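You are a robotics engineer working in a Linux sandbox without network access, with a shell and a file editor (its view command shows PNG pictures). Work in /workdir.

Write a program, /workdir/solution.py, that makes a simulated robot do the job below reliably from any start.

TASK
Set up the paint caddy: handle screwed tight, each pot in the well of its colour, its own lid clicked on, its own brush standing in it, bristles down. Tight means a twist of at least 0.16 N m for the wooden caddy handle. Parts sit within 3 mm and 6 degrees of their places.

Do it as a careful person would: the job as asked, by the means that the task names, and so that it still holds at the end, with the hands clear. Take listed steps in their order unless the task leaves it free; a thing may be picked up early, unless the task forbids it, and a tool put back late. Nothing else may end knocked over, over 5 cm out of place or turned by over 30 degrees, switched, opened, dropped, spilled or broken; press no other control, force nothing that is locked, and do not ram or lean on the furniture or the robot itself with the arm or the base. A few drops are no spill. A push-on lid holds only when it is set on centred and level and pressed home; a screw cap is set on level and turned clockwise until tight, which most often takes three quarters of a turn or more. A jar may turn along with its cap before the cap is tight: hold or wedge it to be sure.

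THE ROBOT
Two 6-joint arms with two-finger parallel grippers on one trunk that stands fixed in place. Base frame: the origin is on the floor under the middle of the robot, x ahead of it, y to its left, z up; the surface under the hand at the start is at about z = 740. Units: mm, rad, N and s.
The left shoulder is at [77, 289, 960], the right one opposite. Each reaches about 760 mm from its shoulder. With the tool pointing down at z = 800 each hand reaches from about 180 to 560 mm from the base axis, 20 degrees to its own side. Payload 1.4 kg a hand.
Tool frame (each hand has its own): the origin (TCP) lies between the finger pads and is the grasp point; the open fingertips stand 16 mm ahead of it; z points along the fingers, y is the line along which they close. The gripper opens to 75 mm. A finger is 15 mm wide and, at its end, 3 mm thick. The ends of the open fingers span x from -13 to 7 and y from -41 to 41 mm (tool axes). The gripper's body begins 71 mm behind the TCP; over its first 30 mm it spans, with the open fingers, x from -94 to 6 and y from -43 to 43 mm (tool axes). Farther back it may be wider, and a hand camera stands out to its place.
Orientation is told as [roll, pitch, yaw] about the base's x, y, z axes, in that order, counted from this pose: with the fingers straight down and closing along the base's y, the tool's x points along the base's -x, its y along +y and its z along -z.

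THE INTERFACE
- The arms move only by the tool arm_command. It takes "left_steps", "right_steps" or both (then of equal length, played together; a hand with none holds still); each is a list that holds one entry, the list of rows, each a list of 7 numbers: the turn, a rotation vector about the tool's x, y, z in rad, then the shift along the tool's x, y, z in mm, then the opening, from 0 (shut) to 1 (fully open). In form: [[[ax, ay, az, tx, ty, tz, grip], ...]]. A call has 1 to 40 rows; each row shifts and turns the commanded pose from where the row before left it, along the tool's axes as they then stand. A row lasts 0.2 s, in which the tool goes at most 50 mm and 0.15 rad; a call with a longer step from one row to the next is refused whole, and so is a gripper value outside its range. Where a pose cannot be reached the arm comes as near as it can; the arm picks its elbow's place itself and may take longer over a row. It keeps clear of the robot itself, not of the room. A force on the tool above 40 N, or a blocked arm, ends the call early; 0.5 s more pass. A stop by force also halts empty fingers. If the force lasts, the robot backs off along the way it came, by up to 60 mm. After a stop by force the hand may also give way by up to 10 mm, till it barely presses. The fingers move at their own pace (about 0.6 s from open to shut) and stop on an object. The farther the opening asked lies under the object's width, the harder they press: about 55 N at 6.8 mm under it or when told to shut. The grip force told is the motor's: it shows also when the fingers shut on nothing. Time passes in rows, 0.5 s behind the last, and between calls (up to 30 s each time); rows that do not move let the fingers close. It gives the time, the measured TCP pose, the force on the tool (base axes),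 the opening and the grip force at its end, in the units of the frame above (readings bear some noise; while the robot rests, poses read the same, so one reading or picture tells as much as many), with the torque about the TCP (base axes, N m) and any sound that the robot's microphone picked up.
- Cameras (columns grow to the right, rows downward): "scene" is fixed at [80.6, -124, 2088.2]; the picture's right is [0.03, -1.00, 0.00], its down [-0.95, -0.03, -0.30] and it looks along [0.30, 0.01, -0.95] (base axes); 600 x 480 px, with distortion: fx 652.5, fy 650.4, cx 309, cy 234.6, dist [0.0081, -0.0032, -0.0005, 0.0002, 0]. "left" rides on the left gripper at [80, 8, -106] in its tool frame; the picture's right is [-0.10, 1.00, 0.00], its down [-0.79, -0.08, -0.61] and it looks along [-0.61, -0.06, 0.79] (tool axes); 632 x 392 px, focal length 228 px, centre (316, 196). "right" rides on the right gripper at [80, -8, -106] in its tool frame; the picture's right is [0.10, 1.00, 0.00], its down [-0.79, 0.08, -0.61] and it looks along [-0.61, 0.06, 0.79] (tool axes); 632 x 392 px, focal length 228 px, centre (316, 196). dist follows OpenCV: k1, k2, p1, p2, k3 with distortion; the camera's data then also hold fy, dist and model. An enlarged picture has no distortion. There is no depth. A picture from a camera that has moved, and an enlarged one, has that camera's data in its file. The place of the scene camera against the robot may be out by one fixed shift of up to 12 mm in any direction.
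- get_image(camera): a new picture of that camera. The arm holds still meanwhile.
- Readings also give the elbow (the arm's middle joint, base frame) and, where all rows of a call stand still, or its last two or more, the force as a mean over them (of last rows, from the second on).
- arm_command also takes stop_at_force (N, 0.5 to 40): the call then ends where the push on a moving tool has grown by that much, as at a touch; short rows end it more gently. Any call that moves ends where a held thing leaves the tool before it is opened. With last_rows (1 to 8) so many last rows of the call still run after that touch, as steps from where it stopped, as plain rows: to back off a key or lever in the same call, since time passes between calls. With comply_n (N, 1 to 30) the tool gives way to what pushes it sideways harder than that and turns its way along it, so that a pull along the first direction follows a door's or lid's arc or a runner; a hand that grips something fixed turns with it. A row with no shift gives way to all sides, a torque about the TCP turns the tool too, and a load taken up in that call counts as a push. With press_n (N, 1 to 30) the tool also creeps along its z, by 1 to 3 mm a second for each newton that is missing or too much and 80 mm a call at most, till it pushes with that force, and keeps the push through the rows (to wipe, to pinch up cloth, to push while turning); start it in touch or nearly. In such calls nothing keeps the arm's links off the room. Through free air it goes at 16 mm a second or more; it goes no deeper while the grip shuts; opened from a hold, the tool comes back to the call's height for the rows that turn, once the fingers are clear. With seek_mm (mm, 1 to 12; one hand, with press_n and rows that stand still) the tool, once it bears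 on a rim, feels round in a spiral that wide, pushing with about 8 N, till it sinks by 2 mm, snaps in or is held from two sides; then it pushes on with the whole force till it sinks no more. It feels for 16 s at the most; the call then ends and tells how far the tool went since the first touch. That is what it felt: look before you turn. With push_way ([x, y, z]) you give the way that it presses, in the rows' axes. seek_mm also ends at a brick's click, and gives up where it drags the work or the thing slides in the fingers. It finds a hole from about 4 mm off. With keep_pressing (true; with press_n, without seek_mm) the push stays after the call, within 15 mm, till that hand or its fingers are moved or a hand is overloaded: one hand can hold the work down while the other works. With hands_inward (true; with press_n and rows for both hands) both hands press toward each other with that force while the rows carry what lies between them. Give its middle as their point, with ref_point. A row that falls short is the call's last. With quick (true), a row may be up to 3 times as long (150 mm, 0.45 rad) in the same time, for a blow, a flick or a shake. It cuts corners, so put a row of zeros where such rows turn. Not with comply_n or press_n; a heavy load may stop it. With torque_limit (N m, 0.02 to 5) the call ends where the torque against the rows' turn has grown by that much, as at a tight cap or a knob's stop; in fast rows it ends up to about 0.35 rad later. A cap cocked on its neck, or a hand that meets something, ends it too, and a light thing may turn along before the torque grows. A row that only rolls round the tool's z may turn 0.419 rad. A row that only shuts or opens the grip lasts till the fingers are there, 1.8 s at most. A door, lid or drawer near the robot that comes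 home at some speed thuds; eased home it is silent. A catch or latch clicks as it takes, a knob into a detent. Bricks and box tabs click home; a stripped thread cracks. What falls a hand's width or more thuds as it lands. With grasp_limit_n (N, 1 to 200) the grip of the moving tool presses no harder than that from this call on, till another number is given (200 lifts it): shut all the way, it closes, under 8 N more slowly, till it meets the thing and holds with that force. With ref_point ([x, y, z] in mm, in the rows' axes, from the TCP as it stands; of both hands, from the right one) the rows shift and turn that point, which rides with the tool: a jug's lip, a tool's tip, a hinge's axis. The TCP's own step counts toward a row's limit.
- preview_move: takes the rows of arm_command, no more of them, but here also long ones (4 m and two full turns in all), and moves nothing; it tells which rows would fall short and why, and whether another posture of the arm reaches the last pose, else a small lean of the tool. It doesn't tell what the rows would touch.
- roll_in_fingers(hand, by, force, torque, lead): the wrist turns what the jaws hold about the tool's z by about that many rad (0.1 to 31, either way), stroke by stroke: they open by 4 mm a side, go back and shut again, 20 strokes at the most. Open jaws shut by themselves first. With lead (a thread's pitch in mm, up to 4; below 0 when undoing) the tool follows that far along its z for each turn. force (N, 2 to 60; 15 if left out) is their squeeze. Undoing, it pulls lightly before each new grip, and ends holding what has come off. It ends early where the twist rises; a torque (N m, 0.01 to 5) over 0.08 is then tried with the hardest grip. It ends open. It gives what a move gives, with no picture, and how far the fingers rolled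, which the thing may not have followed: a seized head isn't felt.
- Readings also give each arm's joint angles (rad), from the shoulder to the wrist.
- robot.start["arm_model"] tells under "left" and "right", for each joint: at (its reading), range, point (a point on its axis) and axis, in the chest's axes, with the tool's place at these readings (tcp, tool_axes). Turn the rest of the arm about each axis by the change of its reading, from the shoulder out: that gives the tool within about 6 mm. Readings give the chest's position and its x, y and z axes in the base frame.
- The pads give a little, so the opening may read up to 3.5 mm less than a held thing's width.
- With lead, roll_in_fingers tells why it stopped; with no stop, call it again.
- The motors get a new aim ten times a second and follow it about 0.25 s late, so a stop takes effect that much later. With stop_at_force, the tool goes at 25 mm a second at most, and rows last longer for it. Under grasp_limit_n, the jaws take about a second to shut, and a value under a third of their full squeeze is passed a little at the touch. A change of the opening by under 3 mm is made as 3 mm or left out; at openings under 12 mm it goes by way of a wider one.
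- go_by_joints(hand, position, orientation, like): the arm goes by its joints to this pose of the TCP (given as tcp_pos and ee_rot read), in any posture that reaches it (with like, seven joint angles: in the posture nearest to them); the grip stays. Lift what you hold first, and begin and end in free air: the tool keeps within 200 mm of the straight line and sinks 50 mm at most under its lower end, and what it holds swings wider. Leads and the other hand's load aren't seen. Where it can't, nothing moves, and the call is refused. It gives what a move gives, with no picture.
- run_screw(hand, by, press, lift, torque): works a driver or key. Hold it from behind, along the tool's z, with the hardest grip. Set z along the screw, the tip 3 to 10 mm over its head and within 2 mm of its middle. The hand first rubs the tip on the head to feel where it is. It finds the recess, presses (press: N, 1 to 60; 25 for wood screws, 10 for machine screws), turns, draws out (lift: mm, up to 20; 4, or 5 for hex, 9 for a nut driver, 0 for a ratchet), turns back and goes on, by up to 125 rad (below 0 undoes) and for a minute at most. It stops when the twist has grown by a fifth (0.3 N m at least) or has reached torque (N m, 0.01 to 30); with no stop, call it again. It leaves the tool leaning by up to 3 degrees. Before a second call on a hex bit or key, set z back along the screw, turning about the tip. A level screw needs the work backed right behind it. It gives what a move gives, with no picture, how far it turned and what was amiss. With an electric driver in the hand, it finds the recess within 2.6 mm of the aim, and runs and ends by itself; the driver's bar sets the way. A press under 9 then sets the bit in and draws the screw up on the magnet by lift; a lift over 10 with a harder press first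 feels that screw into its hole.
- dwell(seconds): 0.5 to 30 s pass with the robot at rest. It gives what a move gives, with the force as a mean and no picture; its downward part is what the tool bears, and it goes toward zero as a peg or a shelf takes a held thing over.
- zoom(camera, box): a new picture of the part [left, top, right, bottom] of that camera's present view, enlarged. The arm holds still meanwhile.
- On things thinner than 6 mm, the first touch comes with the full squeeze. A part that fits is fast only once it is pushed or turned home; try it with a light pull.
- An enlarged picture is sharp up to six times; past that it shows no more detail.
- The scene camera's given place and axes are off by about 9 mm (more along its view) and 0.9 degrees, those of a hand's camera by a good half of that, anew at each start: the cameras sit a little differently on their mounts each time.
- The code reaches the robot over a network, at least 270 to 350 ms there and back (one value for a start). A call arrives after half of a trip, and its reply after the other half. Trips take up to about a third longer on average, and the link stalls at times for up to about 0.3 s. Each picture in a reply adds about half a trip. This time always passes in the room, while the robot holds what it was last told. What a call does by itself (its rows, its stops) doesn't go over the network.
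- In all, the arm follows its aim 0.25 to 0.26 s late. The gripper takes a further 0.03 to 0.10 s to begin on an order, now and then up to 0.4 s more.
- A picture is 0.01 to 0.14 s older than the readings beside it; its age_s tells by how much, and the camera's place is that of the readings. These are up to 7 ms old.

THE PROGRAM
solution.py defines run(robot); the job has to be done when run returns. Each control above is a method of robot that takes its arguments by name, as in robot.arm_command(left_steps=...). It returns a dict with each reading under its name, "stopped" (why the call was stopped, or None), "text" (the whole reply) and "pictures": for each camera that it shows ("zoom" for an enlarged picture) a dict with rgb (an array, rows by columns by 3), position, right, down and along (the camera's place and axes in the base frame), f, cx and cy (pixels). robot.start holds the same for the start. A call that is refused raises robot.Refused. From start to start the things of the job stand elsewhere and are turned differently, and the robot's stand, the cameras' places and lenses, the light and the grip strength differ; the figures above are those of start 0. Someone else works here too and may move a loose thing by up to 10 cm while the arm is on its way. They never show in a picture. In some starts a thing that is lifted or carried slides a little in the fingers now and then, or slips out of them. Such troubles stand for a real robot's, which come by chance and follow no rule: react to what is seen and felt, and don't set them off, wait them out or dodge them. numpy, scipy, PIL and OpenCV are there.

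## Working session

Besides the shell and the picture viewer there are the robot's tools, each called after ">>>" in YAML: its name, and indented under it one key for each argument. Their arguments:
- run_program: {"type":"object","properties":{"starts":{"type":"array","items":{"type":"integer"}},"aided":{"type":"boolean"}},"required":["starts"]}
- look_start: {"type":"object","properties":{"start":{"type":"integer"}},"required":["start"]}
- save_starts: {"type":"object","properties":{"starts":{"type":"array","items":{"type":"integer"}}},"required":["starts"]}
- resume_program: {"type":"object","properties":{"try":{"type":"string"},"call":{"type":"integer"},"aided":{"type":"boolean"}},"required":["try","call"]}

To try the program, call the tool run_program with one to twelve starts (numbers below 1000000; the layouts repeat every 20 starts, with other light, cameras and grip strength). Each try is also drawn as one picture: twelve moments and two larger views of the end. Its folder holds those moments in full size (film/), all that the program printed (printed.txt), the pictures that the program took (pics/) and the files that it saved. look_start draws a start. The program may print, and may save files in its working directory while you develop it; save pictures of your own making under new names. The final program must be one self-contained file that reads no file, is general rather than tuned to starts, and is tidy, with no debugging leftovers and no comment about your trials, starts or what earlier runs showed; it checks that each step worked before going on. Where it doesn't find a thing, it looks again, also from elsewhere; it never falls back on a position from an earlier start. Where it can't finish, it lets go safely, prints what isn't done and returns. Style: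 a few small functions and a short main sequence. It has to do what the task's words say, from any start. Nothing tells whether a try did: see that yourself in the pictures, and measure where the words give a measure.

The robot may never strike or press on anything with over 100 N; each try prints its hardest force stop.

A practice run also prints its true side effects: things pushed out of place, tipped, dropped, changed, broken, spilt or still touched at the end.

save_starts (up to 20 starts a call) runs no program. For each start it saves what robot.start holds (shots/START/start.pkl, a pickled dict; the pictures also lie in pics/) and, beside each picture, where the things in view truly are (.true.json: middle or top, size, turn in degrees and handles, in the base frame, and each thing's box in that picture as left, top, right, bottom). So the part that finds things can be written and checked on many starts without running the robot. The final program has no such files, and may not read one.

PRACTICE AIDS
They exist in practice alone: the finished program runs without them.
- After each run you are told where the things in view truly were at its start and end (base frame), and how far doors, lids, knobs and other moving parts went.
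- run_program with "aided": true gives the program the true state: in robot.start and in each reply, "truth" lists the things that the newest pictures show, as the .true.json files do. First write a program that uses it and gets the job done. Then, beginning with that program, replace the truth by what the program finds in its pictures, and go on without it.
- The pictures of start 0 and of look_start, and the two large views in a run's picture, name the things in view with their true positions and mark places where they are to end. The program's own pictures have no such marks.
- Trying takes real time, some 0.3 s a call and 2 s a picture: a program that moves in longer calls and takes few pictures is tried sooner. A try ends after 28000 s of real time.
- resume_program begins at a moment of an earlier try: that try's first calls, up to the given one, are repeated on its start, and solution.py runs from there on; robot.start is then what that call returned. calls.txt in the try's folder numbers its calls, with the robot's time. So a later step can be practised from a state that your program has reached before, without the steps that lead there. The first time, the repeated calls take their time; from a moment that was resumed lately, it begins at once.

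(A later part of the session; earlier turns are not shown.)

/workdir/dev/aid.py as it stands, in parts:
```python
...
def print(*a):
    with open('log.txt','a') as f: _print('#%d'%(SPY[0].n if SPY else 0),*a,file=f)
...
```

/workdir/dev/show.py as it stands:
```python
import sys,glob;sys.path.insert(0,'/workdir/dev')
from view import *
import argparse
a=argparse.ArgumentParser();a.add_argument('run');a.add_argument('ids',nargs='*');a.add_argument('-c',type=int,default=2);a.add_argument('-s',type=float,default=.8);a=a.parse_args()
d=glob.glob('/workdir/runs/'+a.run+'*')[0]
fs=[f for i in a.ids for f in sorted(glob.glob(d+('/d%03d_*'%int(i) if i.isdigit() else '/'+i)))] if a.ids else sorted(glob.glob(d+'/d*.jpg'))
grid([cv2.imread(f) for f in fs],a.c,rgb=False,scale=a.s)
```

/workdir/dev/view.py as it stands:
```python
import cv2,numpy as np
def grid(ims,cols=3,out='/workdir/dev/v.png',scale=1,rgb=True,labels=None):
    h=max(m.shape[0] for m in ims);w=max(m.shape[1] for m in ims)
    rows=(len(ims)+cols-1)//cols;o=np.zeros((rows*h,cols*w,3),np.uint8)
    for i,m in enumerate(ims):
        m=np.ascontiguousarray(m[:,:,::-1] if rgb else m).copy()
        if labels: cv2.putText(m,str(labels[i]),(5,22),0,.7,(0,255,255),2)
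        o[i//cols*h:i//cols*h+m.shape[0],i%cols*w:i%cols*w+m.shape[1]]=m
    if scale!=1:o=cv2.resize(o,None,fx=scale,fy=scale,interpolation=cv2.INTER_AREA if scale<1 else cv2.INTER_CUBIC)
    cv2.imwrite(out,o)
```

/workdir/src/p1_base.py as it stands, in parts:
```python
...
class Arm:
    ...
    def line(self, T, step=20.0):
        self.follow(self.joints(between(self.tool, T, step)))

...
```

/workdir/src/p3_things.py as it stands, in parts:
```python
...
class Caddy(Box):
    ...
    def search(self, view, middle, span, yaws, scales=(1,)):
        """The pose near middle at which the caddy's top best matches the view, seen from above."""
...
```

```bash
cd /workdir; grep -B32 "fingers missed the handle" runs/043_start129/log.txt | cut -c1-190; echo; grep -A3 -B14 "fingers missed the handle" runs/042_start123/log.txt | cut -c1-190
```

```text
#169 press [-1.6  0.5 13.1] [-2.1  1.7  3.4]
#170    stray [-0.6  0.2 -0. ] [-0.5 -1.   0. ]
#172 held brown handle 141 0.91 [-0.1  0.1 -0. ] [0.1 0.1] [485.2  32.8 847.9] 5.1 ([486.0, 32.0, 848.0], -41.0, 5)
#172 caddy 433 1.0 [ 0.6 -0.5  1.3] [483.2  33.1 773.4] -77.3 ([485.0, 33.0, 764.0], -77.0, 0)
#173 down 10 [-2.3  0.1 13.3] [-0.3 -0.3  3.5]
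#174 press [-1.8  1.3 12.8] [ 0.5 -1.1  2.1]
#175    stray [-1.  1. -0.] [0.4 0.9 0. ]
#177 held brown handle 143 0.92 [-1.   0.7 -0. ] [0.4 0.7] [487.5  36.6 847.7] 0.8 ([488.0, 35.0, 849.0], -41.0, 1)
#177 caddy 411 1.0 [-0.7  0.4 -1.3] [483.5  33.9 772.1] -77.2 ([485.0, 33.0, 764.0], -77.0, 0)
#178 down 10 [-0.7  1.3 13.2] [-0.4 -0.8  4.2]
#179 press [-0.4  1.3 13.1] [-1.3  0.5  3.7]
#180    stray [-1.4  0.5 -0. ] [ 1.3 -2.  -0. ]
#182   slid? 141 0.91 [-1.9  1.5  0.1  1.1  1.5] 142 0.92
#182 held brown handle 141 0.91 [-2.9  2.2  0.1] [1.3 1.8] [486.8  33.4 843.9] 2.2 ([488.0, 33.0, 845.0], -41.0, 3)
#182 caddy 413 1.0 [ 0.3 -0.7  0.2] [482.9  33.5 772.2] -77.3 ([485.0, 33.0, 764.0], -77.0, 0)
#183 down 10 [ 0.4  1.7 12.8] [ 0.5 -0.2  5.7]
#184 press [ 0.8  1.6 13.7] [-0.9  1.2  3.6]
#185    stray [-1.   0.2 -0. ] [ 2.4 -0.2  0. ]
#187   slid? 137 0.9 [-4.   3.3  0.5  1.2  1.9] 145 0.93
#187 held brown handle 137 0.9 [-6.   4.9  0.8] [1.3 2.1] [485.   33.4 846.7] 2.1 ([488.0, 33.0, 848.0], -41.0, 5)
#187 caddy 411 0.99 [-0.3  1.1 -0.2] [483.9  34.  772. ] -77.1 ([485.0, 33.0, 764.0], -77.0, 0)
#188 down 10 [ 1.5  1.6 14.3] [ 0.1 -0.4  5.8]
#189 press [ 1.8  1.5 13.6] [-1.2  1.2  4.5]
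#190    stray [-2.   0.1 -0. ] [-0.5 -1.   0. ]
#192   slid? 69 0.45 [-0.9  0.9 -0.3  0.6 -0.2] 141 0.94
#192 held brown handle 141 0.94 [-13.2  11.3   2.2] [6.6 7.9] [480.5  32.4 842.4] 8.6 ([482.0, 31.0, 843.0], -41.0, 10)
#192 caddy 415 1.0 [-0.2 -0.4  0.3] [483.5  34.1 772.3] -77.2 ([485.0, 33.0, 764.0], -77.0, 0)
#193 down 10 [-4.   1.6  8.7] [-1.  -0.7  0.8]
#194 press [-5.4  3.  -0.4] [-0.2 -0.6  2.9]
#202 stroke [1. 2. 4. 5. 2. 6. 6.] [-5.  -1.  -5.2] [-2.5  0.2  4. ] 35.0
#206 caddy 229 1.0 [ 0.7 -0.5 -0.2] [483.2  33.3 772.1] -77.3 ([485.0, 33.0, 764.0], -77.0, 0)
#206     ([394.0, 27.0, 758.0], 12.0, 89)
#208 Setback: the fingers missed the handle

#212 caddy 242 1.0 [-0.4  0.1 -0.2] [489.6  30.1 770.7] -87.2 ([493.0, 29.0, 764.0], -87.0, 0)
#212     ([499.0, 29.0, 831.0], 99.0, 0)
#221 stroke [6. 5. 8. 5. 5. 4. 4.] [-0.3  0.7 -1. ] [-2.8  1.7  4.9] 34.5
#225 caddy 241 0.99 [ 0.3  0.2 -0.1] [489.8  29.8 770.6] -87.2 ([493.0, 29.0, 764.0], -87.0, 0)
#225     ([499.0, 29.0, 830.0], 1.0, 0)
#234 stroke [ 6.  7.  7. 11.  8.  5.  7.] [ 0.1 -0.3 -1.7] [-2.6  0.9  4.1] 34.8
#238 caddy 239 1.0 [ 0.3 -0.3  0.2] [489.5  29.5 770.8] -87.2 ([493.0, 29.0, 764.0], -87.0, 0)
#238     ([499.0, 29.0, 830.0], -99.0, 0)
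#247 stroke [9. 5. 7. 6. 4. 4. 8.] [ 0.4 -0.5 -2. ] [-2.7  1.   4.4] 34.5
#251 caddy 242 1.0 [-0.5  0.4 -0.1] [489.9  30.  770.7] -87.1 ([493.0, 29.0, 764.0], -87.0, 0)
#251     ([499.0, 29.0, 830.0], 162.0, 0)
#260 stroke [3. 8. 6. 8. 6. 8. 6.] [ 0.2 -0.6 -1.9] [-1.9  0.4  5.3] 34.8
#264 caddy 239 1.0 [ 0.5 -0.1 -0.2] [489.8  29.5 770.5] -87.1 ([493.0, 28.0, 764.0], -87.0, 0)
#264     ([499.0, 29.0, 829.0], 63.0, 0)
#268 Setback: the fingers missed the handle
#316 locate brush block [(0.51, 448, 0.78), (0.41, 289, 0.52), (0.38, 275, 0.48), (0.32, 253, 0.5), (0.3, 306, 0.47)]
#316   found brush block [ 540.7 -278.3  788. ] 1.0 ([541.0, -280.0, 764.0], -69.0, 0) 448 0.78 
#316 locate red brush [(0.6, 467, 0.79), (0.18, 139, 0.24), (0.14, 123, 0.21)]
```

```bash
cd /workdir; grep -A34 "===== brown handle" runs/043_start129/log.txt | sed -n 1,62p | cut -c1-190; echo; awk '/^#263 /,/^#270 /' runs/042_start123/replies.txt | grep -v -E "chest|elbow|allow" | cut -c1-160 | grep -v "^left" | head -70
```

```text
#98 ===== brown handle right tilt 9.0 stop [275.5  20.  758. ] 
#101 see brown handle 130 0.96 [-1.   1.8 -1.7] [ 486.4 -212.6  757.3] ([488.0, -211.0, 757.0], -165.0, 88)
#103 see brown handle 133 0.97 [-0.5 -0.4  0.5] [ 486.7 -212.1  757.1] ([488.0, -211.0, 757.0], -165.0, 88)
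#105 at [0.5 0.3 1.1] [0.  0.  0.6]
#106 width 35.0
#108 held brown handle 111 1.0 [ 0.4 -0.9  0.9] [-0.3 -0.3] [ 486.4 -210.9  799. ] 88.5 ([487.0, -212.0, 799.0], 153.0, 89)
#110 held brown handle 105 0.98 [-0.4 -0.9  0.9] [-0.4  1.2] [327.9  21.4 800.1] 89.1 ([329.0, 22.0, 800.0], 72.0, 91)
#113 set [-1.8 -1.4 -0.5] [-1.9 -1.6  3. ]
#117 see brown handle 131 0.96 [-1.7 -2.3 -2.3] [325.9  20.9 758.1] ([329.0, 21.0, 757.0], 102.0, 88)
#117 ===== brown handle right tilt 15.0 stop [330.  20. 740.] 
#119 see brown handle 150 0.95 [-2.   0.7 -0.3] [325.6  20.2 755.8] ([329.0, 21.0, 757.0], 102.0, 88)
#121 see brown handle 154 0.97 [-1.2 -0.3  0.6] [326.3  20.5 755.3] ([329.0, 21.0, 757.0], 102.0, 88)
#123 at [ 0.3  0.6 -0.4] [0.2 0.  0.6]
#124 width 34.7
#126 held brown handle 112 1.0 [ 1.  -0.5  0.8] [-0.1  0.7] [325.9  20.9 799.7] 87.5 ([330.0, 20.0, 800.0], 103.0, 88)
#129 held brown handle 113 1.0 [ 1.1 -0.5  0.9] [-0.1  0.6] [326.9  17.1 836. ] 0.9 ([329.0, 15.0, 836.0], -106.0, 1)
#132 set [-0.  -0.5 -0.2] [ 0.7 -0.2  2.8]
#136 see brown handle 84 1.0 [ 2.7 -1.5 -1. ] [332.6  17.7 793.5] ([334.0, 17.0, 795.0], -106.0, 0)
#136 ===== brown handle left tilt 23.0 stop None 
#139 see brown handle 145 0.88 [ 0.1 -1.7 -1.2] [332.3  16.3 793.3] ([334.0, 17.0, 795.0], -106.0, 0)
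#141 see brown handle 151 0.9 [ 0.6  0.1 -0.1] [332.8  16.4 793.2] ([334.0, 17.0, 795.0], -106.0, 0)
#143 at [-1.  -0.4  1.2] [ 0.2 -0.3  0.4]
#144 width 35.0
#146 held brown handle 139 0.95 [ 1.5 -0.1  2.8] [ 0.7 -0.8] [333.1  16.1 838. ] 1.3 ([334.0, 17.0, 840.0], -106.0, 1)
#149 held brown handle 143 0.97 [ 1.4 -0.1  2.8] [ 0.7 -0.7] [487.3  34.7 859.2] 0.3 ([488.0, 34.0, 861.0], -41.0, 1)
#149 caddy 447 1.0 [0.2 0.4 0.6] [483.3  33.4 772.1] -77.2 ([485.0, 33.0, 764.0], -77.0, 0)
#150    stray [-0.6 -0.2  0. ] [0. 0. 0.]
#152 held brown handle 138 0.95 [ 1.4 -0.1  2.8] [ 0.7 -0.8] [488.4  34.8 847.8] 0.1 ([489.0, 34.0, 849.0], -41.0, 0)
#152 caddy 440 1.0 [-0.7  0.  -0.3] [483.2  34.1 771.8] -77.3 ([485.0, 33.0, 764.0], -77.0, 0)
#153 down 10 [ 0.2  0.6 14.2] [ 0.2 -0.6  6. ]
#154 press [-0.3  0.5 13.8] [ 2.4 -1.3  2.2]
#155    stray [-1.6  1.9 -0. ] [0.3 0.1 0. ]
#157 held brown handle 133 0.9 [-1.1  1.7  2.9] [1.9 0.9] [485.8  37.4 841.4] 2.4 ([487.0, 36.0, 843.0], -41.0, 3)
#157 caddy 448 1.0 [-0.2  0.2  0.3] [483.4  34.3 772.1] -77.2 ([485.0, 33.0, 764.0], -77.0, 0)
#158 down 10 [-2.6  1.4 12.9] [ 0.4 -0.2  5.6]
#159 press [-2.5  1.2 12.7] [-2.7  2.3  3.5]
#160    stray [-0.9  0.3 -0. ] [ 0.7 -0.5  0. ]
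#162   slid? 135 0.92 [-0.8  1.2  1.9  1.6  0.8] 135 0.92
#162 held brown handle 135 0.92 [-1.2  1.8  2.9] [1.9 0.9] [487.1  35.  844.2] 2.2 ([488.0, 34.0, 846.0], -41.0, 3)
#162 caddy 440 1.0 [ 0.7 -0.5 -0.1] [483.   33.5 771.9] -77.2 ([485.0, 33.0, 764.0], -77.0, 0)
#163 down 10 [ 1.1  1.9 14.2] [ 0.7 -0.7  7.8]
#164 press [ 0.1  1.6 13.8] [ 1.9 -0.7  2.1]
#165    stray [-1.5  1.  -0. ] [ 2.2 -0.1  0. ]
#167   slid? 70 0.48 [-0.8  0.9  1.9  1.2  0.1] 141 0.92
#167 held brown handle 141 0.92 [-7.6  6.5  3.7] [4.8 4.8] [485.6  34.7 842.2] 5.4 ([487.0, 34.0, 843.0], -41.0, 6)
#167 caddy 441 1.0 [-0.1  0.7  0.1] [483.6  33.8 772.1] -77.1 ([485.0, 33.0, 764.0], -77.0, 0)
#168 down 10 [-1.7  1.2 13.2] [ 0.1 -0.5  5.2]
#169 press [-1.6  0.5 13.1] [-2.1  1.7  3.4]
#170    stray [-0.6  0.2 -0. ] [-0.5 -1.   0. ]
#172 held brown handle 141 0.91 [-0.1  0.1 -0. ] [0.1 0.1] [485.2  32.8 847.9] 5.1 ([486.0, 32.0, 848.0], -41.0, 5)
#172 caddy 433 1.0 [ 0.6 -0.5  1.3] [483.2  33.1 773.4] -77.3 ([485.0, 33.0, 764.0], -77.0, 0)
#173 down 10 [-2.3  0.1 13.3] [-0.3 -0.3  3.5]
#174 press [-1.8  1.3 12.8] [ 0.5 -1.1  2.1]
--
#256 ===== brown handle right tilt 44.0 stop [350. -40. 740.] 
#258 see brown handle 131 0.89 [-2.3 -1.  -0.5] [382.1  26.6 756.5] ([384.0, 25.0, 757.0], 12.0, 88)
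#260 see brown handle 111 0.82 [ 0.3  1.  -0.8] [381.1  27.3 756.7] ([384.0, 25.0, 757.0], 12.0, 88)
#262 at [ 0.  -0.3  1. ] [ 0.2 -0.3  0.8]
#263 width 18.9
#265 held brown handle 49 0.88 [1.6 0.3 1.7] [-0.   0.2] [381.4  25.2 798.8] 87.4 ([384.0, 25.0, 798.0], 12.0, 87)
#268 held brown handle 56 0.97 [1.9 0.9 1.6] [ 0.4 -0. ] [351.6 -38.5 840.1] 0.3 ([354.0, -39.0, 838.0], 39.0, 0)
#271 set [-0.2 -0.2  0.8] [0.6 1.8 1.4]

#263 arm_command {'left_steps': 24}
clock: 633.0
right_tcp_pos: [244.2, -502.6, 1049.9]
right_ee_rot: [-0.012, -0.337, -0.715]
right_contact_force: [-0.9, -0.3, 0.6]
right_mean force: [0.19, -0.3, 0.13]
right_ft_torque: [0.03, -0.01, -0.03]
right_width: 74.8
right_gripper_force: 0.0
right_joint angles: [-0.831, -0.101, 0.0, 1.637, 1.271, 1.545, -0.108]
#264 get_image {'camera': 'left'}
taken
#265 arm_command {'left_steps': 3}
clock: 635.1
right_tcp_pos: [244.2, -502.6, 1050.0]
right_ee_rot: [-0.012, -0.337, -0.715]
right_contact_force: [-0.6, 0.3, 0.0]
right_mean force: [0.01, 0.28, 0.12]
right_ft_torque: [0.0, 0.01, -0.03]
right_width: 74.8
right_gripper_force: 0.0
right_joint angles: [-0.831, -0.101, 0.0, 1.637, 1.271, 1.545, -0.108]
#266 arm_command {'left_steps': 3}
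clock: 636.5
right_tcp_pos: [244.2, -502.6, 1050.0]
right_ee_rot: [-0.012, -0.337, -0.715]
right_contact_force: [0.0, 0.4, 0.0]
right_mean force: [0.07, -0.16, 0.0]
right_ft_torque: [0.04, 0.02, -0.01]
right_width: 74.8
right_gripper_force: 0.0
right_joint angles: [-0.831, -0.101, 0.0, 1.637, 1.271, 1.545, -0.108]
#267 arm_command {'left_steps': 3}
clock: 638.0
right_tcp_pos: [244.2, -502.6, 1050.0]
right_ee_rot: [-0.012, -0.337, -0.715]
right_contact_force: [0.6, -0.1, 0.2]
right_mean force: [0.32, -0.3, 0.08]
right_ft_torque: [-0.01, 0.02, 0.0]
right_width: 74.8
right_gripper_force: 0.0
right_joint angles: [-0.831, -0.101, 0.0, 1.637, 1.271, 1.545, -0.108]
#268 arm_command {'left_steps': 2, 'grasp_limit_n': 20}
clock: 641.3
right_tcp_pos: [244.2, -502.6, 1050.0]
right_ee_rot: [-0.012, -0.337, -0.715]
right_contact_force: [-0.4, -0.3, 0.2]
right_mean force: [0.19, -0.08, 0.08]
right_ft_torque: [0.0, 0.04, -0.01]
right_width: 74.8
right_gripper_force: 0.0
right_joint angles: [-0.831, -0.101, 0.0, 1.637, 1.271, 1.545, -0.108]
#269 arm_command {'left_steps': 2}
clock: 642.8
right_tcp_pos: [244.2, -502.6, 1050.0]
right_ee_rot: [-0.012, -0.337, -0.715]
right_contact_force: [-1.5, 0.0, 0.2]
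right_mean force: [0.31, -0.02, 0.12]
right_ft_torque: [-0.03, 0.03, -0.01]
right_width: 74.8
right_gripper_force: 0.0
right_joint angles: [-0.831, -0.101, 0.0, 1.637, 1.271, 1.545, -0.108]
#270 arm_command {'left_steps': 10}
```

```bash
cd /workdir; awk '/^#259 /,/^#270 /' runs/042_start123/replies.txt | grep -E "^#|^left_(tcp|width|grip|mean|ee)|heard|stop" | cut -c1-160 | head -80; python3 - <<'E'
import glob,re,collections
st=collections.defaultdict(list)
for f in sorted(glob.glob('runs/03[6-9]_*/log.txt')+glob.glob('runs/04[23]_*/log.txt')):
    cur=None
    for l in open(f):
        m=re.search(r'===== (\w+) (\w+) (\w+) tilt (\S+) stop (None)?',l)
        if m:
            cur=None
            if m.group(5): cur=[f[5:-8],m.group(1),m.group(3),m.group(4),0];st[m.group(2)].append(cur)
        if cur and ' press [' in l: cur[4]+=1
for k,v in st.items():
    print(k,sorted(collections.Counter(c[4] for c in v).items()))
    print('   ',[c for c in v if c[4]>2])
E
```

```text
#259 arm_command {'left_steps': 5}
left_tcp_pos: [494.0, 32.3, 892.1]
left_ee_rot: [-0.037, -0.417, -1.028]
left_mean force: [-2.64, 1.3, 4.35]
left_width: 34.8
left_gripper_force: 16.7
#260 arm_command {'left_steps': 4}
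left_tcp_pos: [495.3, 33.5, 891.5]
left_ee_rot: [-0.037, -0.419, -1.203]
left_width: 34.8
left_gripper_force: 16.7
#261 arm_command {'left_steps': 6}
left_tcp_pos: [496.2, 34.0, 892.7]
left_ee_rot: [-0.033, -0.419, -1.204]
left_mean force: [-1.91, 0.25, 1.31]
left_width: 34.8
left_gripper_force: 16.7
#262 arm_command {'left_steps': 2}
left_tcp_pos: [497.2, 35.7, 892.4]
left_ee_rot: [-0.023, -0.412, -1.208]
left_mean force: [-1.79, 0.35, -0.34]
left_width: 55.8
left_gripper_force: 0.0
#263 arm_command {'left_steps': 24}
left_tcp_pos: [493.0, 19.3, 894.5]
left_ee_rot: [-0.089, -0.4, 0.551]
left_mean force: [-2.24, 2.29, -0.68]
left_width: 55.8
left_gripper_force: 0.0
#264 get_image {'camera': 'left'}
#265 arm_command {'left_steps': 3}
left_tcp_pos: [492.0, 17.2, 895.0]
left_ee_rot: [-0.089, -0.398, 0.55]
left_mean force: [-2.65, 2.5, -0.52]
left_width: 55.8
left_gripper_force: 0.0
#266 arm_command {'left_steps': 3}
left_tcp_pos: [494.0, 19.7, 894.3]
left_ee_rot: [-0.093, -0.393, 0.559]
left_mean force: [-2.22, 1.32, -0.48]
left_width: 55.8
left_gripper_force: 0.1
#267 arm_command {'left_steps': 3}
left_tcp_pos: [493.8, 20.1, 894.3]
left_ee_rot: [-0.089, -0.391, 0.555]
left_mean force: [-1.61, 1.31, 0.16]
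left_width: 55.8
left_gripper_force: 0.0
#268 arm_command {'left_steps': 2, 'grasp_limit_n': 20}
left_tcp_pos: [491.3, 20.3, 900.4]
left_ee_rot: [-0.085, -0.38, 0.546]
left_mean force: [-2.49, 1.37, 0.79]
left_width: 23.0
left_gripper_force: 3.5
#269 arm_command {'left_steps': 2}
left_tcp_pos: [493.9, 17.7, 902.1]
left_ee_rot: [-0.103, -0.384, 0.55]
left_mean force: [-0.6, -0.17, 1.65]
left_width: 33.8
left_gripper_force: 0.1
#270 arm_command {'left_steps': 10}
handle [(0, 1), (1, 15), (2, 11), (3, 1), (4, 5), (9, 1)]
    [['037_start81', 'brown', 'left', '15.0', 4], ['037_start97', 'brown', 'left', '15.0', 4], ['042_start125', 'brown', 'left', '15.0', 4], ['042_start132', 'brown', 'left', '38.0', 4], ['043_start129', 'brown', 'left', '23.0', 9], ['043_start129', 'brown', 'left', '23.0', 3], ['043_start135', 'brown', 'left', '15.0', 4]]
pot [(0, 5), (1, 126), (2, 2), (8, 1)]
    [['043_start133', 'yellow', 'left', '52.0', 8]]
lid [(0, 15), (1, 105), (2, 19), (3, 6), (13, 8)]
    [['036_start63', 'blue', 'right', '15.0', 3], ['037_start84', 'yellow', 'left', '30.0', 3], ['037_start86', 'blue', 'right', '45.0', 13], ['037_start97', 'yellow', 'left', '15.0', 3], ['038_start87', 'green', 'right', '15.0', 3], ['039_start90', 'red', 'left', '45.0', 13], ['039_start90', 'red', 'left', '15.0', 13], ['039_start90', 'red', 'left', '0.0', 13], ['039_start90', 'red', 'left', '15.0', 13], ['039_start90', 'red', 'left', '38.0', 13], ['039_start90', 'red', 'left', '22.0', 13], ['039_start90', 'red', 'left', '15.0', 13], ['042_start125', 'green', 'left', '15.0', 3], ['043_start133', 'red', 'right', '30.0', 3]]
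brush [(0, 1), (1, 121), (2, 3), (3, 1)]
    [['038_start119', 'green', 'right', '30.0', 3]]
```

```bash
cd /workdir; grep -B44 "fingers missed the handle" runs/042_start123/log.txt | head -32 | cut -c1-190; ls runs/042_start123/d1[5-9]* runs/042_start123/d2[0-9]*; python3 dev/show.py 042_start123 212 238 251 264 -c 2 -s 0.7
```

```text
#157   round green pot 1.94
#157   found green pot [275.2 185.1 771. ] 1.0 ([277.0, 184.0, 771.0], 11.0, 0) 443 0.79 thorough
#157 locate green pot [(0.61, 443, 0.79), (0.23, 114, 0.21), (0.23, 120, 0.22), (0.22, 232, 0.42), (0.22, 219, 0.36), (0.17, 134, 0.29), (0.17, 129, 0.23)]
#157 perched green pot 1204 [275.  184.2 779. ] [(165, 0.3), (164, 0.31), (450, 0.8), (183, 0.32), (444, 0.79), (276, 0.49)]
#157 perched green pot 182 [258.5 278.5 878.2] [(24, 0.09), (37, 0.14), (39, 0.12), (30, 0.09), (34, 0.11), (39, 0.18)]
#157 perched green pot 60 [749.8  -5.9 801.3] [(71, 0.14), (80, 0.13), (33, 0.06), (38, 0.07), (41, 0.07), (107, 0.21)]
#157 perched green pot 54 [748.1 147.3 797.9] [(129, 0.24), (156, 0.26), (55, 0.1), (36, 0.07), (136, 0.24), (75, 0.13)]
#157   round green pot 1.94
#157   found green pot [275.2 185.1 771. ] 1.0 ([277.0, 184.0, 771.0], 11.0, 0) 443 0.79 thorough
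#157 ===== brown handle left tilt 23.0 stop None 
#159 see brown handle 147 0.9 [ 1.1  0.3 -1.2] [331.7  19.6 793.3] ([333.0, 18.0, 795.0], -43.0, 0)
#161 see brown handle 152 0.91 [-0.6 -1.1 -0.3] [331.2  18.5 793. ] ([333.0, 18.0, 795.0], -43.0, 0)
#163 at [-0.9  0.3  0.8] [0.1 0.4 0.8]
#164 width 34.8
#166   slid? 55 0.37 [0.6 1.5 0.4 1.7 0.1] 141 0.95
#166 held brown handle 141 0.95 [  3.5   0.2 -21.1] [ 0.8 -1.2] [334.1  18.6 814.2] 1.6 ([336.0, 19.0, 816.0], -37.0, 2)
#169 held brown handle 145 0.92 [ 0.1 -0.1 -0.1] [0. 0.] [496.8  31.  858.4] 0.4 ([498.0, 29.0, 860.0], 39.0, 1)
#169 caddy 392 1.0 [-0.2 -0.3  0.8] [491.1  30.1 771.7] -87.2 ([493.0, 29.0, 764.0], -87.0, 0)
#170    stray [-0.5  0.5 -0. ] [0. 0. 0.]
#172 held brown handle 148 0.94 [ 0.1 -0.  -0.1] [ 0. -0.] [496.2  30.7 845.4] 0.3 ([497.0, 30.0, 845.0], 39.0, 1)
#172 caddy 397 1.0 [0.7 0.3 2. ] [491.4  29.3 773.8] -87.2 ([493.0, 29.0, 764.0], -87.0, 0)
#173 down 10 [-0.   0.2  8.4] [ 3.2 -2.  -0.2]
#174 press [-0.7  1.2  2. ] [ 2.4 -1.5 -0.3]
#182 stroke [5. 0. 8. 4. 2. 9. 7.] [-1.4 -0.9 -3. ] [-3.1  1.1  4. ] 34.5
#186 caddy 238 1.0 [-0.9 -1.4 -3.3] [490.   30.2 770.5] -87.2 ([493.0, 29.0, 764.0], -87.0, 0)
#186     ([499.0, 29.0, 831.0], -62.0, 0)
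#195 stroke [6. 7. 3. 2. 7. 6. 5.] [-0.1 -1.2 -1.6] [-2.5  0.5  3.7] 34.8
#199 caddy 238 1.0 [ 0.4 -0.5  0.4] [489.5  29.7 770.9] -87.1 ([493.0, 29.0, 764.0], -87.0, 0)
#199     ([499.0, 29.0, 831.0], -161.0, 0)
#208 stroke [4. 9. 4. 7. 7. 9. 7.] [-0.6  1.9 -2.4] [-3.2  1.4  3.9] 34.6
#212 caddy 242 1.0 [-0.4  0.1 -0.2] [489.6  30.1 770.7] -87.2 ([493.0, 29.0, 764.0], -87.0, 0)
#212     ([499.0, 29.0, 831.0], 99.0, 0)
runs/042_start123/d159_see_brown_handle.jpg
runs/042_start123/d161_see_brown_handle.jpg
runs/042_start123/d166_held_brown_handle.jpg
runs/042_start123/d169_caddy.jpg
runs/042_start123/d169_held_brown_handle.jpg
runs/042_start123/d172_caddy.jpg
runs/042_start123/d172_held_brown_handle.jpg
runs/042_start123/d186_caddy.jpg
runs/042_start123/d199_caddy.jpg
runs/042_start123/d212_caddy.jpg
runs/042_start123/d225_caddy.jpg
runs/042_start123/d238_caddy.jpg
runs/042_start123/d251_caddy.jpg
runs/042_start123/d264_caddy.jpg
```

View /workdir/dev/v.png

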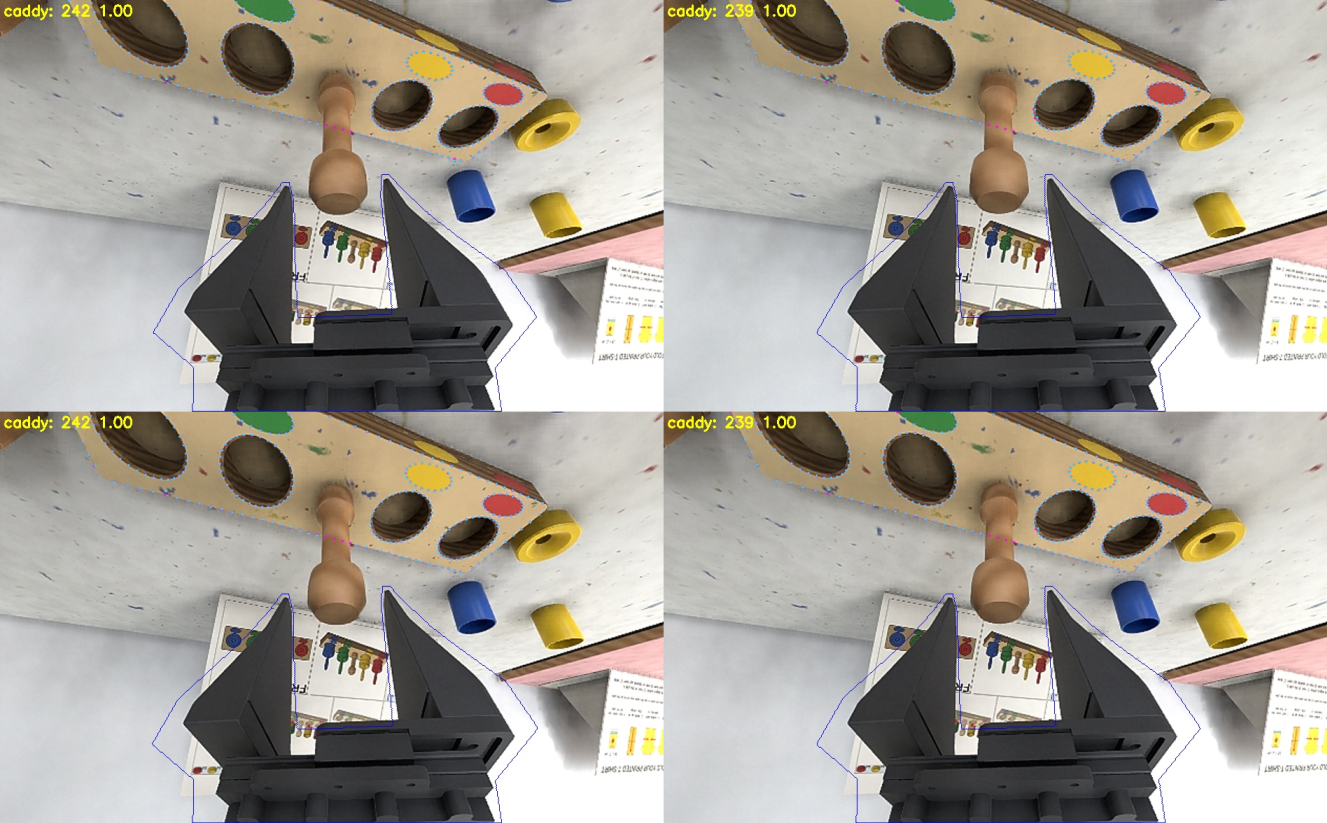

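```bash
cd /workdir; cat > dev/hi.py <<'E'
import glob,re,sys,numpy as np,pickle
np.set_printoptions(precision=1,suppress=True,linewidth=200,sign=' ')
A=lambda s:np.array([float(x) for x in s.replace(',',' ').split()])
for f in sorted(g for p in sys.argv[1:] for g in glob.glob(f'/workdir/runs/{p}/log.txt')):
    cur=None;rep=open(f[:-7]+'replies.txt').read()
    for l in open(f):
        m=re.search(r'===== (\w+) (\w+) (\w+) tilt (\S+) stop (None)?',l)
        if m: cur=(m.group(3),m.group(4)) if m.group(5) and m.group(2)=='handle' else None;k=0
        if not cur: continue
        m=re.search(r'held brown handle.*\] \[([^\]]*)\] (\S+) \(\[([^\]]*)\], (\S+), (\d+)',l)
        if m: he,ht,te,tt=A(m.group(1)),A(m.group(3)),float(m.group(2)),int(m.group(5))
        m=re.search(r' caddy .*\] \[([^\]]*)\] (\S+) \(\[([^\]]*)\], (\S+),',l)
        if m:
            ce,ct=A(m.group(1)),A(m.group(3));y=np.radians(float(m.group(2)));row=6.05*np.array([-np.sin(y),np.cos(y),0])
        m=re.search(r'#(\d+) down 10 \[([^\]]*)\]',l)
        if m: dn=A(m.group(2));n=m.group(1)
        m=re.search(r'stray \[([^\]]*)\] \[([^\]]*)\]',l)
        if m: st=A(m.group(1))
        m=re.search(r' press \[([^\]]*)\]',l)
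        if m:
            pr=A(m.group(1));k+=1
            yaw=float(re.search(r'#%s arm.*?%s_ee_rot: \[[^,]*,[^,]*,([^\]]*)\]'%(n,cur[0]),rep,re.S).group(1))
            R=np.array([[np.cos(yaw),np.sin(yaw)],[-np.sin(yaw),np.cos(yaw)]])
            bias=((ht-ct)-(he-ce))[:2]
            if k<=2: print(f[14:-8].ljust(13),cur[0][0],cur[1],k,'IN ' if dn[2]<12 else 'in2' if pr[2]<10 else '---','bias',R@bias,'down',R@dn[:2],'z',dn[2],'press',R@pr[:2],pr[2],'tilt',te,tt,'zest %.1f'%(ce[2]-772),'yaw',round(np.degrees(yaw)))
E
python3 dev/hi.py '03[6-9]_*' '04[23]_*'
```

```text
036_start60   r 30.0 1 --- bias [-0.8  0. ] down [-2.9  1.2] z 15.5 press [-1.6  2.5] 13.9 tilt 0.2 1 zest -0.5 yaw 79
036_start60   r 30.0 2 IN  bias [-0.4 -0.2] down [-0.4  2.5] z 9.1 press [-1.   1.4] 3.9 tilt 1.3 2 zest 0.0 yaw 79
036_start63   l 23.0 1 IN  bias [-0.9 -0.7] down [ 0.4  0.6] z 9.4 press [ 0.2  0.8] 6.0 tilt 0.3 1 zest 1.6 yaw 22
036_start68   r 23.0 1 --- bias [-1.2 -0.2] down [-0.7  1.2] z 14.9 press [-1.2  1.2] 13.8 tilt 0.3 0 zest -0.9 yaw 50
036_start68   r 23.0 2 IN  bias [-0.6  0.1] down [ 0.7  0.2] z 10.1 press [ 1.   0.6] 7.1 tilt 0.6 1 zest 1.3 yaw 50
036_start69   l 23.0 1 IN  bias [-0.6  0.3] down [-0.1  0.5] z 8.9 press [ 0.   0.3] 3.2 tilt 0.3 1 zest 0.5 yaw 21
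036_start74   l 15.0 1 IN  bias [-0.9 -0.5] down [ 0.7 -0.4] z 10.6 press [-0.6  0.1] 6.6 tilt 0.1 0 zest 0.2 yaw 45
036_start76   l 15.0 1 --- bias [-0.3 -0.6] down [-0.8  0.7] z 13.1 press [-0.9  1. ] 12.6 tilt 0.1 0 zest 1.2 yaw 36
036_start76   l 15.0 2 IN  bias [-0.7  0.2] down [ 0.1  0.3] z 10.1 press [-0.4  0. ] 7.0 tilt 0.5 1 zest 0.1 yaw 36
037_start81   l 15.0 1 --- bias [-1.1  0.3] down [-1.1  0.9] z 14.5 press [-1.6  0.4] 13.6 tilt 0.3 0 zest -0.3 yaw 5
037_start81   l 15.0 2 --- bias [-0.8 -0. ] down [-1.6  0.8] z 13.3 press [-1.4  1. ] 13.0 tilt 0.2 1 zest 1.1 yaw 6
037_start84   l 23.0 1 --- bias [-0.9 -0.3] down [-1.2  0. ] z 14.0 press [-1.8  0.1] 12.8 tilt 0.2 1 zest 1.8 yaw 14
037_start84   l 23.0 2 IN  bias [-0.8 -0.7] down [-0.   0.6] z 10.2 press [ 0.1  2. ] 5.8 tilt 0.1 1 zest 1.4 yaw 14
037_start85   l 15.0 1 in2 bias [-0.4  0.3] down [-0.5  0.9] z 14.2 press [ 0.4  0.7] 3.8 tilt 0.5 0 zest 0.6 yaw 15
037_start86   r 52.0 1 in2 bias [-1.5  0.3] down [ 1.5  1.6] z 13.0 press [-0.1 -0. ] 2.8 tilt 0.7 1 zest 2.2 yaw 72
037_start93   l 23.0 1 in2 bias [-1.3 -0.5] down [ 0.5 -0.3] z 13.3 press [-0.3  0.6] 9.4 tilt 0.4 1 zest 1.8 yaw 21
037_start97   l 15.0 1 --- bias [-0.6 -0.4] down [-1.6  1.3] z 13.3 press [-1.7  1.1] 13.3 tilt 0.2 0 zest 1.1 yaw 18
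037_start97   l 15.0 2 --- bias [-0.1 -0.6] down [-0.8  2.6] z 13.5 press [-1.4  1.6] 13.1 tilt 0.1 1 zest 1.2 yaw 18
037_start99   l 15.0 1 IN  bias [-0.3 -0.7] down [-0.7  0.5] z 6.0 press [-0.4  0.7] 3.0 tilt 0.3 1 zest 2.1 yaw 22
038_start106  r 52.0 1 IN  bias [-1.   0.7] down [ 0.8  0.4] z 10.2 press [ 0.2  0.9] 4.4 tilt 1.1 2 zest -0.1 yaw 65
038_start119  l 15.0 1 IN  bias [-0.6 -1. ] down [-0.1  0.1] z 11.7 press [ 0.2  0.8] 4.5 tilt 0.3 1 zest 2.2 yaw 22
038_start86   r 52.0 1 IN  bias [-0.4 -0. ] down [ 1.5  1.4] z 10.7 press [-0.8  0.8] 7.2 tilt 1.1 1 zest 2.0 yaw 71
038_start87   r 15.0 1 --- bias [-1.4 -0.5] down [-1.1  1.1] z 12.6 press [-1.2  1.1] 12.6 tilt 0.1 0 zest 0.0 yaw 77
038_start87   r 15.0 2 IN  bias [-1.4 -0.2] down [ 0.1 -0.8] z 11.0 press [-0.9 -0.2] 7.0 tilt 0.2 0 zest -0.2 yaw 78
038_start90   l 15.0 1 IN  bias [-0.4 -0.3] down [ 0.2  0.2] z 10.0 press [-0.6 -0.1] 3.8 tilt 0.1 0 zest 0.2 yaw 20
038_start98   l 15.0 1 IN  bias [-1.1  0.2] down [ 0.4  0.6] z 9.7 press [ 0.5  0.6] 3.9 tilt 0.2 0 zest 0.2 yaw 32
042_start122  l 15.0 1 --- bias [-0.8 -0. ] down [-0.6  1.1] z 14.7 press [-1.3  1. ] 13.3 tilt 0.1 0 zest 0.6 yaw 12
042_start122  l 15.0 2 in2 bias [-0.9 -0.4] down [-1.4  1.2] z 13.0 press [ 0.2 -0. ] 5.9 tilt 0.1 0 zest 1.0 yaw 12
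042_start123  l 23.0 1 IN  bias [-0.9  0.1] down [ 0.1  0.2] z 8.4 press [ 0.   1.4] 2.0 tilt 0.3 1 zest 1.8 yaw 32
042_start124  l 23.0 1 --- bias [-0.5 -0.2] down [-0.3  0.6] z 14.2 press [-0.8  0.6] 13.5 tilt 0.4 1 zest 1.5 yaw 19
042_start124  l 23.0 2 in2 bias [-1.1  0.3] down [-0.2  2. ] z 13.0 press [-0.5 -0.2] 2.0 tilt 0.2 1 zest 1.6 yaw 19
042_start125  l 15.0 1 --- bias [-0.5  0.4] down [-0.7  0.9] z 13.7 press [-1.5  0.5] 13.2 tilt 0.4 0 zest 0.4 yaw 16
042_start125  l 15.0 2 --- bias [-1.   0.1] down [-0.9  0.7] z 13.9 press [-1.  1.] 14.0 tilt 0.4 0 zest 0.2 yaw 17
042_start127  r 15.0 1 --- bias [-1.3 -0.1] down [ 0.7 -0.3] z 13.3 press [ 0.1 -0.1] 11.4 tilt 0.0 0 zest -0.2 yaw 87
042_start127  r 15.0 2 IN  bias [-1.5 -0.7] down [-0.7  1. ] z 9.1 press [-0.4  0.5] 4.0 tilt 0.6 1 zest 0.4 yaw 87
042_start128  r 23.0 1 IN  bias [-0.4  0.1] down [-0.7  1. ] z 8.7 press [-0.2 -0. ] 4.7 tilt 0.3 0 zest -0.4 yaw 56
042_start131  l 15.0 1 IN  bias [-1.2 -0. ] down [ 0.4 -0.3] z 7.5 press [-0.1 -0.4] 4.5 tilt 0.3 0 zest 1.1 yaw 14
042_start132  l 38.0 1 --- bias [ 0.4 -0.2] down [ 0.4  0.3] z 12.5 press [ 0.5  0.1] 11.4 tilt 1.1 1 zest 1.4 yaw 26
042_start132  l 38.0 2 --- bias [-1.  0.] down [ 2.2  1. ] z 12.9 press [ 1.4  0.6] 12.4 tilt 3.1 4 zest 0.4 yaw 26
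043_start129  l 23.0 1 --- bias [-1.   0.7] down [ 0.4  0.5] z 14.2 press [-0.1  0.6] 13.8 tilt 0.1 0 zest -0.2 yaw 22
043_start129  l 23.0 2 --- bias [-0.4  0.1] down [-1.9  2.3] z 12.9 press [-1.9  2.1] 12.7 tilt 2.4 3 zest 0.1 yaw 22
043_start129  l 23.0 1 IN  bias [-0.4 -0.6] down [ 0.8  0.6] z 11.1 press [ 0.1 -0.3] 11.2 tilt 0.1 0 zest 0.3 yaw 22
043_start129  l 23.0 2 --- bias [-0.7 -0.4] down [-1.6  0.9] z 12.9 press [-0.9  1.4] 11.6 tilt 0.2 0 zest 1.0 yaw 21
043_start133  l 23.0 1 --- bias [-1.4 -0.1] down [-0.4  0.6] z 13.5 press [-0.7  1.1] 12.5 tilt 0.2 0 zest 1.8 yaw 27
043_start133  l 23.0 2 IN  bias [-1.2  0. ] down [ 0.9  0.9] z 8.5 press [ 1.2  1. ] 4.9 tilt 0.1 0 zest 1.7 yaw 27
043_start134  l 15.0 1 --- bias [-0.9  0.2] down [-0.6  0.6] z 13.7 press [-0.7  0.7] 14.0 tilt 0.2 0 zest 0.0 yaw 46
043_start134  l 15.0 2 IN  bias [-1.1 -0.2] down [ 0.7  0.3] z 10.4 press [-0.  -0.3] 10.0 tilt 0.5 1 zest 0.0 yaw 46
043_start135  l 15.0 1 --- bias [-1.4  0.2] down [-1.2  1.4] z 13.6 press [-0.9  1.3] 13.6 tilt 0.2 0 zest -0.8 yaw 28
043_start135  l 15.0 2 --- bias [-1.4  0.2] down [-1.2  0.5] z 13.9 press [-0.9  0.8] 13.4 tilt 0.4 1 zest 0.0 yaw 28
043_start136  l 15.0 1 --- bias [-0.4 -0.4] down [ 0.2 -0.4] z 13.1 press [-0.6  1.3] 10.4 tilt 0.3 1 zest 1.4 yaw 34
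043_start136  l 15.0 2 IN  bias [-0.5 -0.4] down [ 0.1 -0.3] z 11.3 press [-0.9 -0.1] 6.5 tilt 0.3 1 zest 0.2 yaw 33
```

```bash
cd /workdir; cat > dev/hi.py <<'E'
import glob,re,sys,numpy as np,pickle
import matplotlib
np.set_printoptions(precision=2,suppress=True,linewidth=200,sign=' ')
A=lambda s:np.array([float(x) for x in s.replace(',',' ').split()])
E
cat > dev/hi.py <<'E'
import glob,re,sys,numpy as np,cv2
np.set_printoptions(precision=2,suppress=True,linewidth=200,sign=' ')
A=lambda s:np.array([float(x) for x in s.replace(',',' ').split()])
kind=sys.argv[1];rows=[]
first={'handle':'10','lid':'4','pot':'16'}[kind];most={'handle':12,'lid':5.5,'pot':6}[kind]
for f in sorted(g for p in sys.argv[2:] for g in glob.glob(f'/workdir/runs/{p}/log.txt')):
    cur=None;rep=open(f[:-7]+'replies.txt').read()
    for l in open(f):
        m=re.search(r'===== (\w+) (\w+) (\w+) tilt (\S+) stop (None)?',l)
        if m: cur=(m.group(3),m.group(4)) if m.group(5) and m.group(2)==kind else None;k=0;S=[]
        if not cur: continue
        m=re.search(r'held \w+ \w+ .*\] \[([^\]]*)\] (\S+) \(\[([^\]]*)\], (\S+), (\d+)',l)
        if m: he,ht=A(m.group(1)),A(m.group(3))
        m=re.search(r' caddy .*\] \[([^\]]*)\] (\S+) \(\[([^\]]*)\], (\S+),',l)
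        if m: ce,ct=A(m.group(1)),A(m.group(3))
        m=re.search(r'#(\d+) down %s \[([^\]]*)\]'%first,l)
        if m: dn=A(m.group(2));n=m.group(1)
        m=re.search(r'stray \[([^\]]*)\] \[([^\]]*)\]',l)
        if m: S.append(A(m.group(1)))
        m=re.search(r' press \[([^\]]*)\]',l)
        if m:
            pr=A(m.group(1));k+=1
            if k>3: continue
            mm=re.search(r'#%s arm.*?%s_ee_rot: \[[^,]*,[^,]*,([^\]]*)\].*?%s_joint angles: \[([^,]*),'%(n,cur[0],cur[0]),rep,re.S)
            yaw=float(mm.group(1));sw=float(mm.group(2))*(-1 if cur[0]=='left' else 1)
            Rm=lambda yaw:np.array([[np.cos(yaw),np.sin(yaw)],[-np.sin(yaw),np.cos(yaw)]]);R=Rm(yaw)
            off=-np.sum(S,0)/(len(S)+1)
            rows.append([pr[2]<most,*R@((ht-ct)-(he-ce))[:2],*R@(dn+off)[:2],*Rm(sw)@(dn+off)[:2],*Rm(sw)@dn[:2],*Rm(sw)@S[-1][:2],k,float(cur[1])])
r=np.array(rows);ok=r[:,0]>0
print(len(r),'in',ok.mean(),'first',ok[r[:,11]==1].mean())
for nm,s in (('all',ok|True),('in',ok),('out',~ok)): print(nm,'bias',r[s,1:3].mean(0),r[s,1:3].std(0),'err tool',r[s,3:5].mean(0),r[s,3:5].std(0),'err arm',r[s,5:7].mean(0),'down arm',r[s,7:9].mean(0),r[s,7:9].std(0),'stray arm',r[s,9:11].mean(0),r[s,9:11].std(0))
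print('corr stray/down',np.corrcoef(r[:,9],r[:,7])[0,1],np.corrcoef(r[:,10],r[:,8])[0,1],np.polyfit(r[:,9],r[:,7],1),np.polyfit(r[:,10],r[:,8],1))
im=np.full((400,400,3),255,np.uint8)
for k in range(0,400,50): cv2.line(im,(k,0),(k,400),(0,0,0) if k==200 else (200,200,200));cv2.line(im,(0,k),(400,k),(0,0,0) if k==200 else (200,200,200))
for x in r: cv2.circle(im,(int(200+50*x[3]),int(200-50*x[4])),4,(0,160,0) if x[0] else (0,0,255),-1)
cv2.imwrite(f'/tmp/{kind}.png',im)
E
python3 dev/hi.py handle '03[6-8]_*' '04[23]_*'; python3 dev/hi.py lid '03[6-8]_*' '04[23]_*';python3 dev/hi.py pot '03[6-8]_*' '04[23]_*'; python3 -c "
import cv2,numpy as np
cv2.imwrite('dev/v.png',np.hstack([cv2.imread(f'/tmp/{k}.png') for k in ('handle','lid','pot')]))"
```

```text
58 in 0.5862068965517241 first 0.5757575757575758
all bias [-0.79 -0.12] [ 0.46  0.36] err tool [-0.11  0.4 ] [ 1.08  0.74] err arm [-0.43  0.18] down arm [-0.79  0.28] [ 0.94  0.74] stray arm [-0.75  0.1 ] [ 1.02  0.55]
in bias [-0.71 -0.17] [ 0.49  0.39] err tool [ 0.32  0.15] [ 0.76  0.72] err arm [ 0.02  0.35] down arm [-0.38  0.43] [ 0.81  0.58] stray arm [-0.95  0.07] [ 1.15  0.5 ]
out bias [-0.9  -0.04] [ 0.38  0.31] err tool [-0.72  0.77] [ 1.18  0.62] err arm [-1.08 -0.06] down arm [-1.36  0.05] [ 0.8   0.87] stray arm [-0.46  0.14] [ 0.71  0.6 ]
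corr stray/down 0.17006752772315478 -0.3430811642174125 [ 0.16 -0.67] [-0.46  0.32]
161 in 0.8012422360248447 first 0.796875
all bias [-0.26 -0.03] [ 1.65  0.61] err tool [ 0.24 -0.08] [ 0.78  0.79] err arm [ 0.25 -0.09] down arm [ 0.04 -0.02] [ 0.93  0.58] stray arm [-0.46  0.12] [ 0.98  0.68]
in bias [-0.25 -0.01] [ 1.55  0.6 ] err tool [ 0.09 -0.11] [ 0.64  0.72] err arm [ 0.08 -0.12] down arm [-0.13 -0.05] [ 0.72  0.55] stray arm [-0.45  0.12] [ 1.01  0.67]
out bias [-0.31 -0.09] [ 2.    0.63] err tool [ 0.84  0.08] [ 0.98  1.03] err arm [ 0.94 -0.01] down arm [ 0.7   0.08] [ 1.29  0.68] stray arm [-0.53  0.11] [ 0.88  0.69]
corr stray/down 0.3481581825483557 -0.1445505056007875 [ 0.33  0.19] [-0.12 -0.01]
132 in 0.9621212121212122 first 0.9765625
all bias [-0.84  0.03] [ 0.78  0.64] err tool [ 0.18 -0.14] [ 0.73  0.79] err arm [ 0.21 -0.21] down arm [-0.12 -0.08] [ 0.89  0.49] stray arm [-0.66  0.26] [ 1.06  0.79]
in bias [-0.87  0.03] [ 0.77  0.65] err tool [ 0.22 -0.21] [ 0.68  0.66] err arm [ 0.22 -0.23] down arm [-0.1 -0.1] [ 0.82  0.47] stray arm [-0.64  0.25] [ 1.05  0.78]
out bias [-0.04  0.18] [ 0.24  0.28] err tool [-0.83  1.72] [ 1.11  1.34] err arm [-0.08  0.14] down arm [-0.72  0.5 ] [ 1.94  0.48] stray arm [-1.09  0.59] [ 1.25  0.89]
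corr stray/down 0.3923996773668947 -0.06480681654776245 [ 0.33  0.1 ] [-0.04 -0.07]
```

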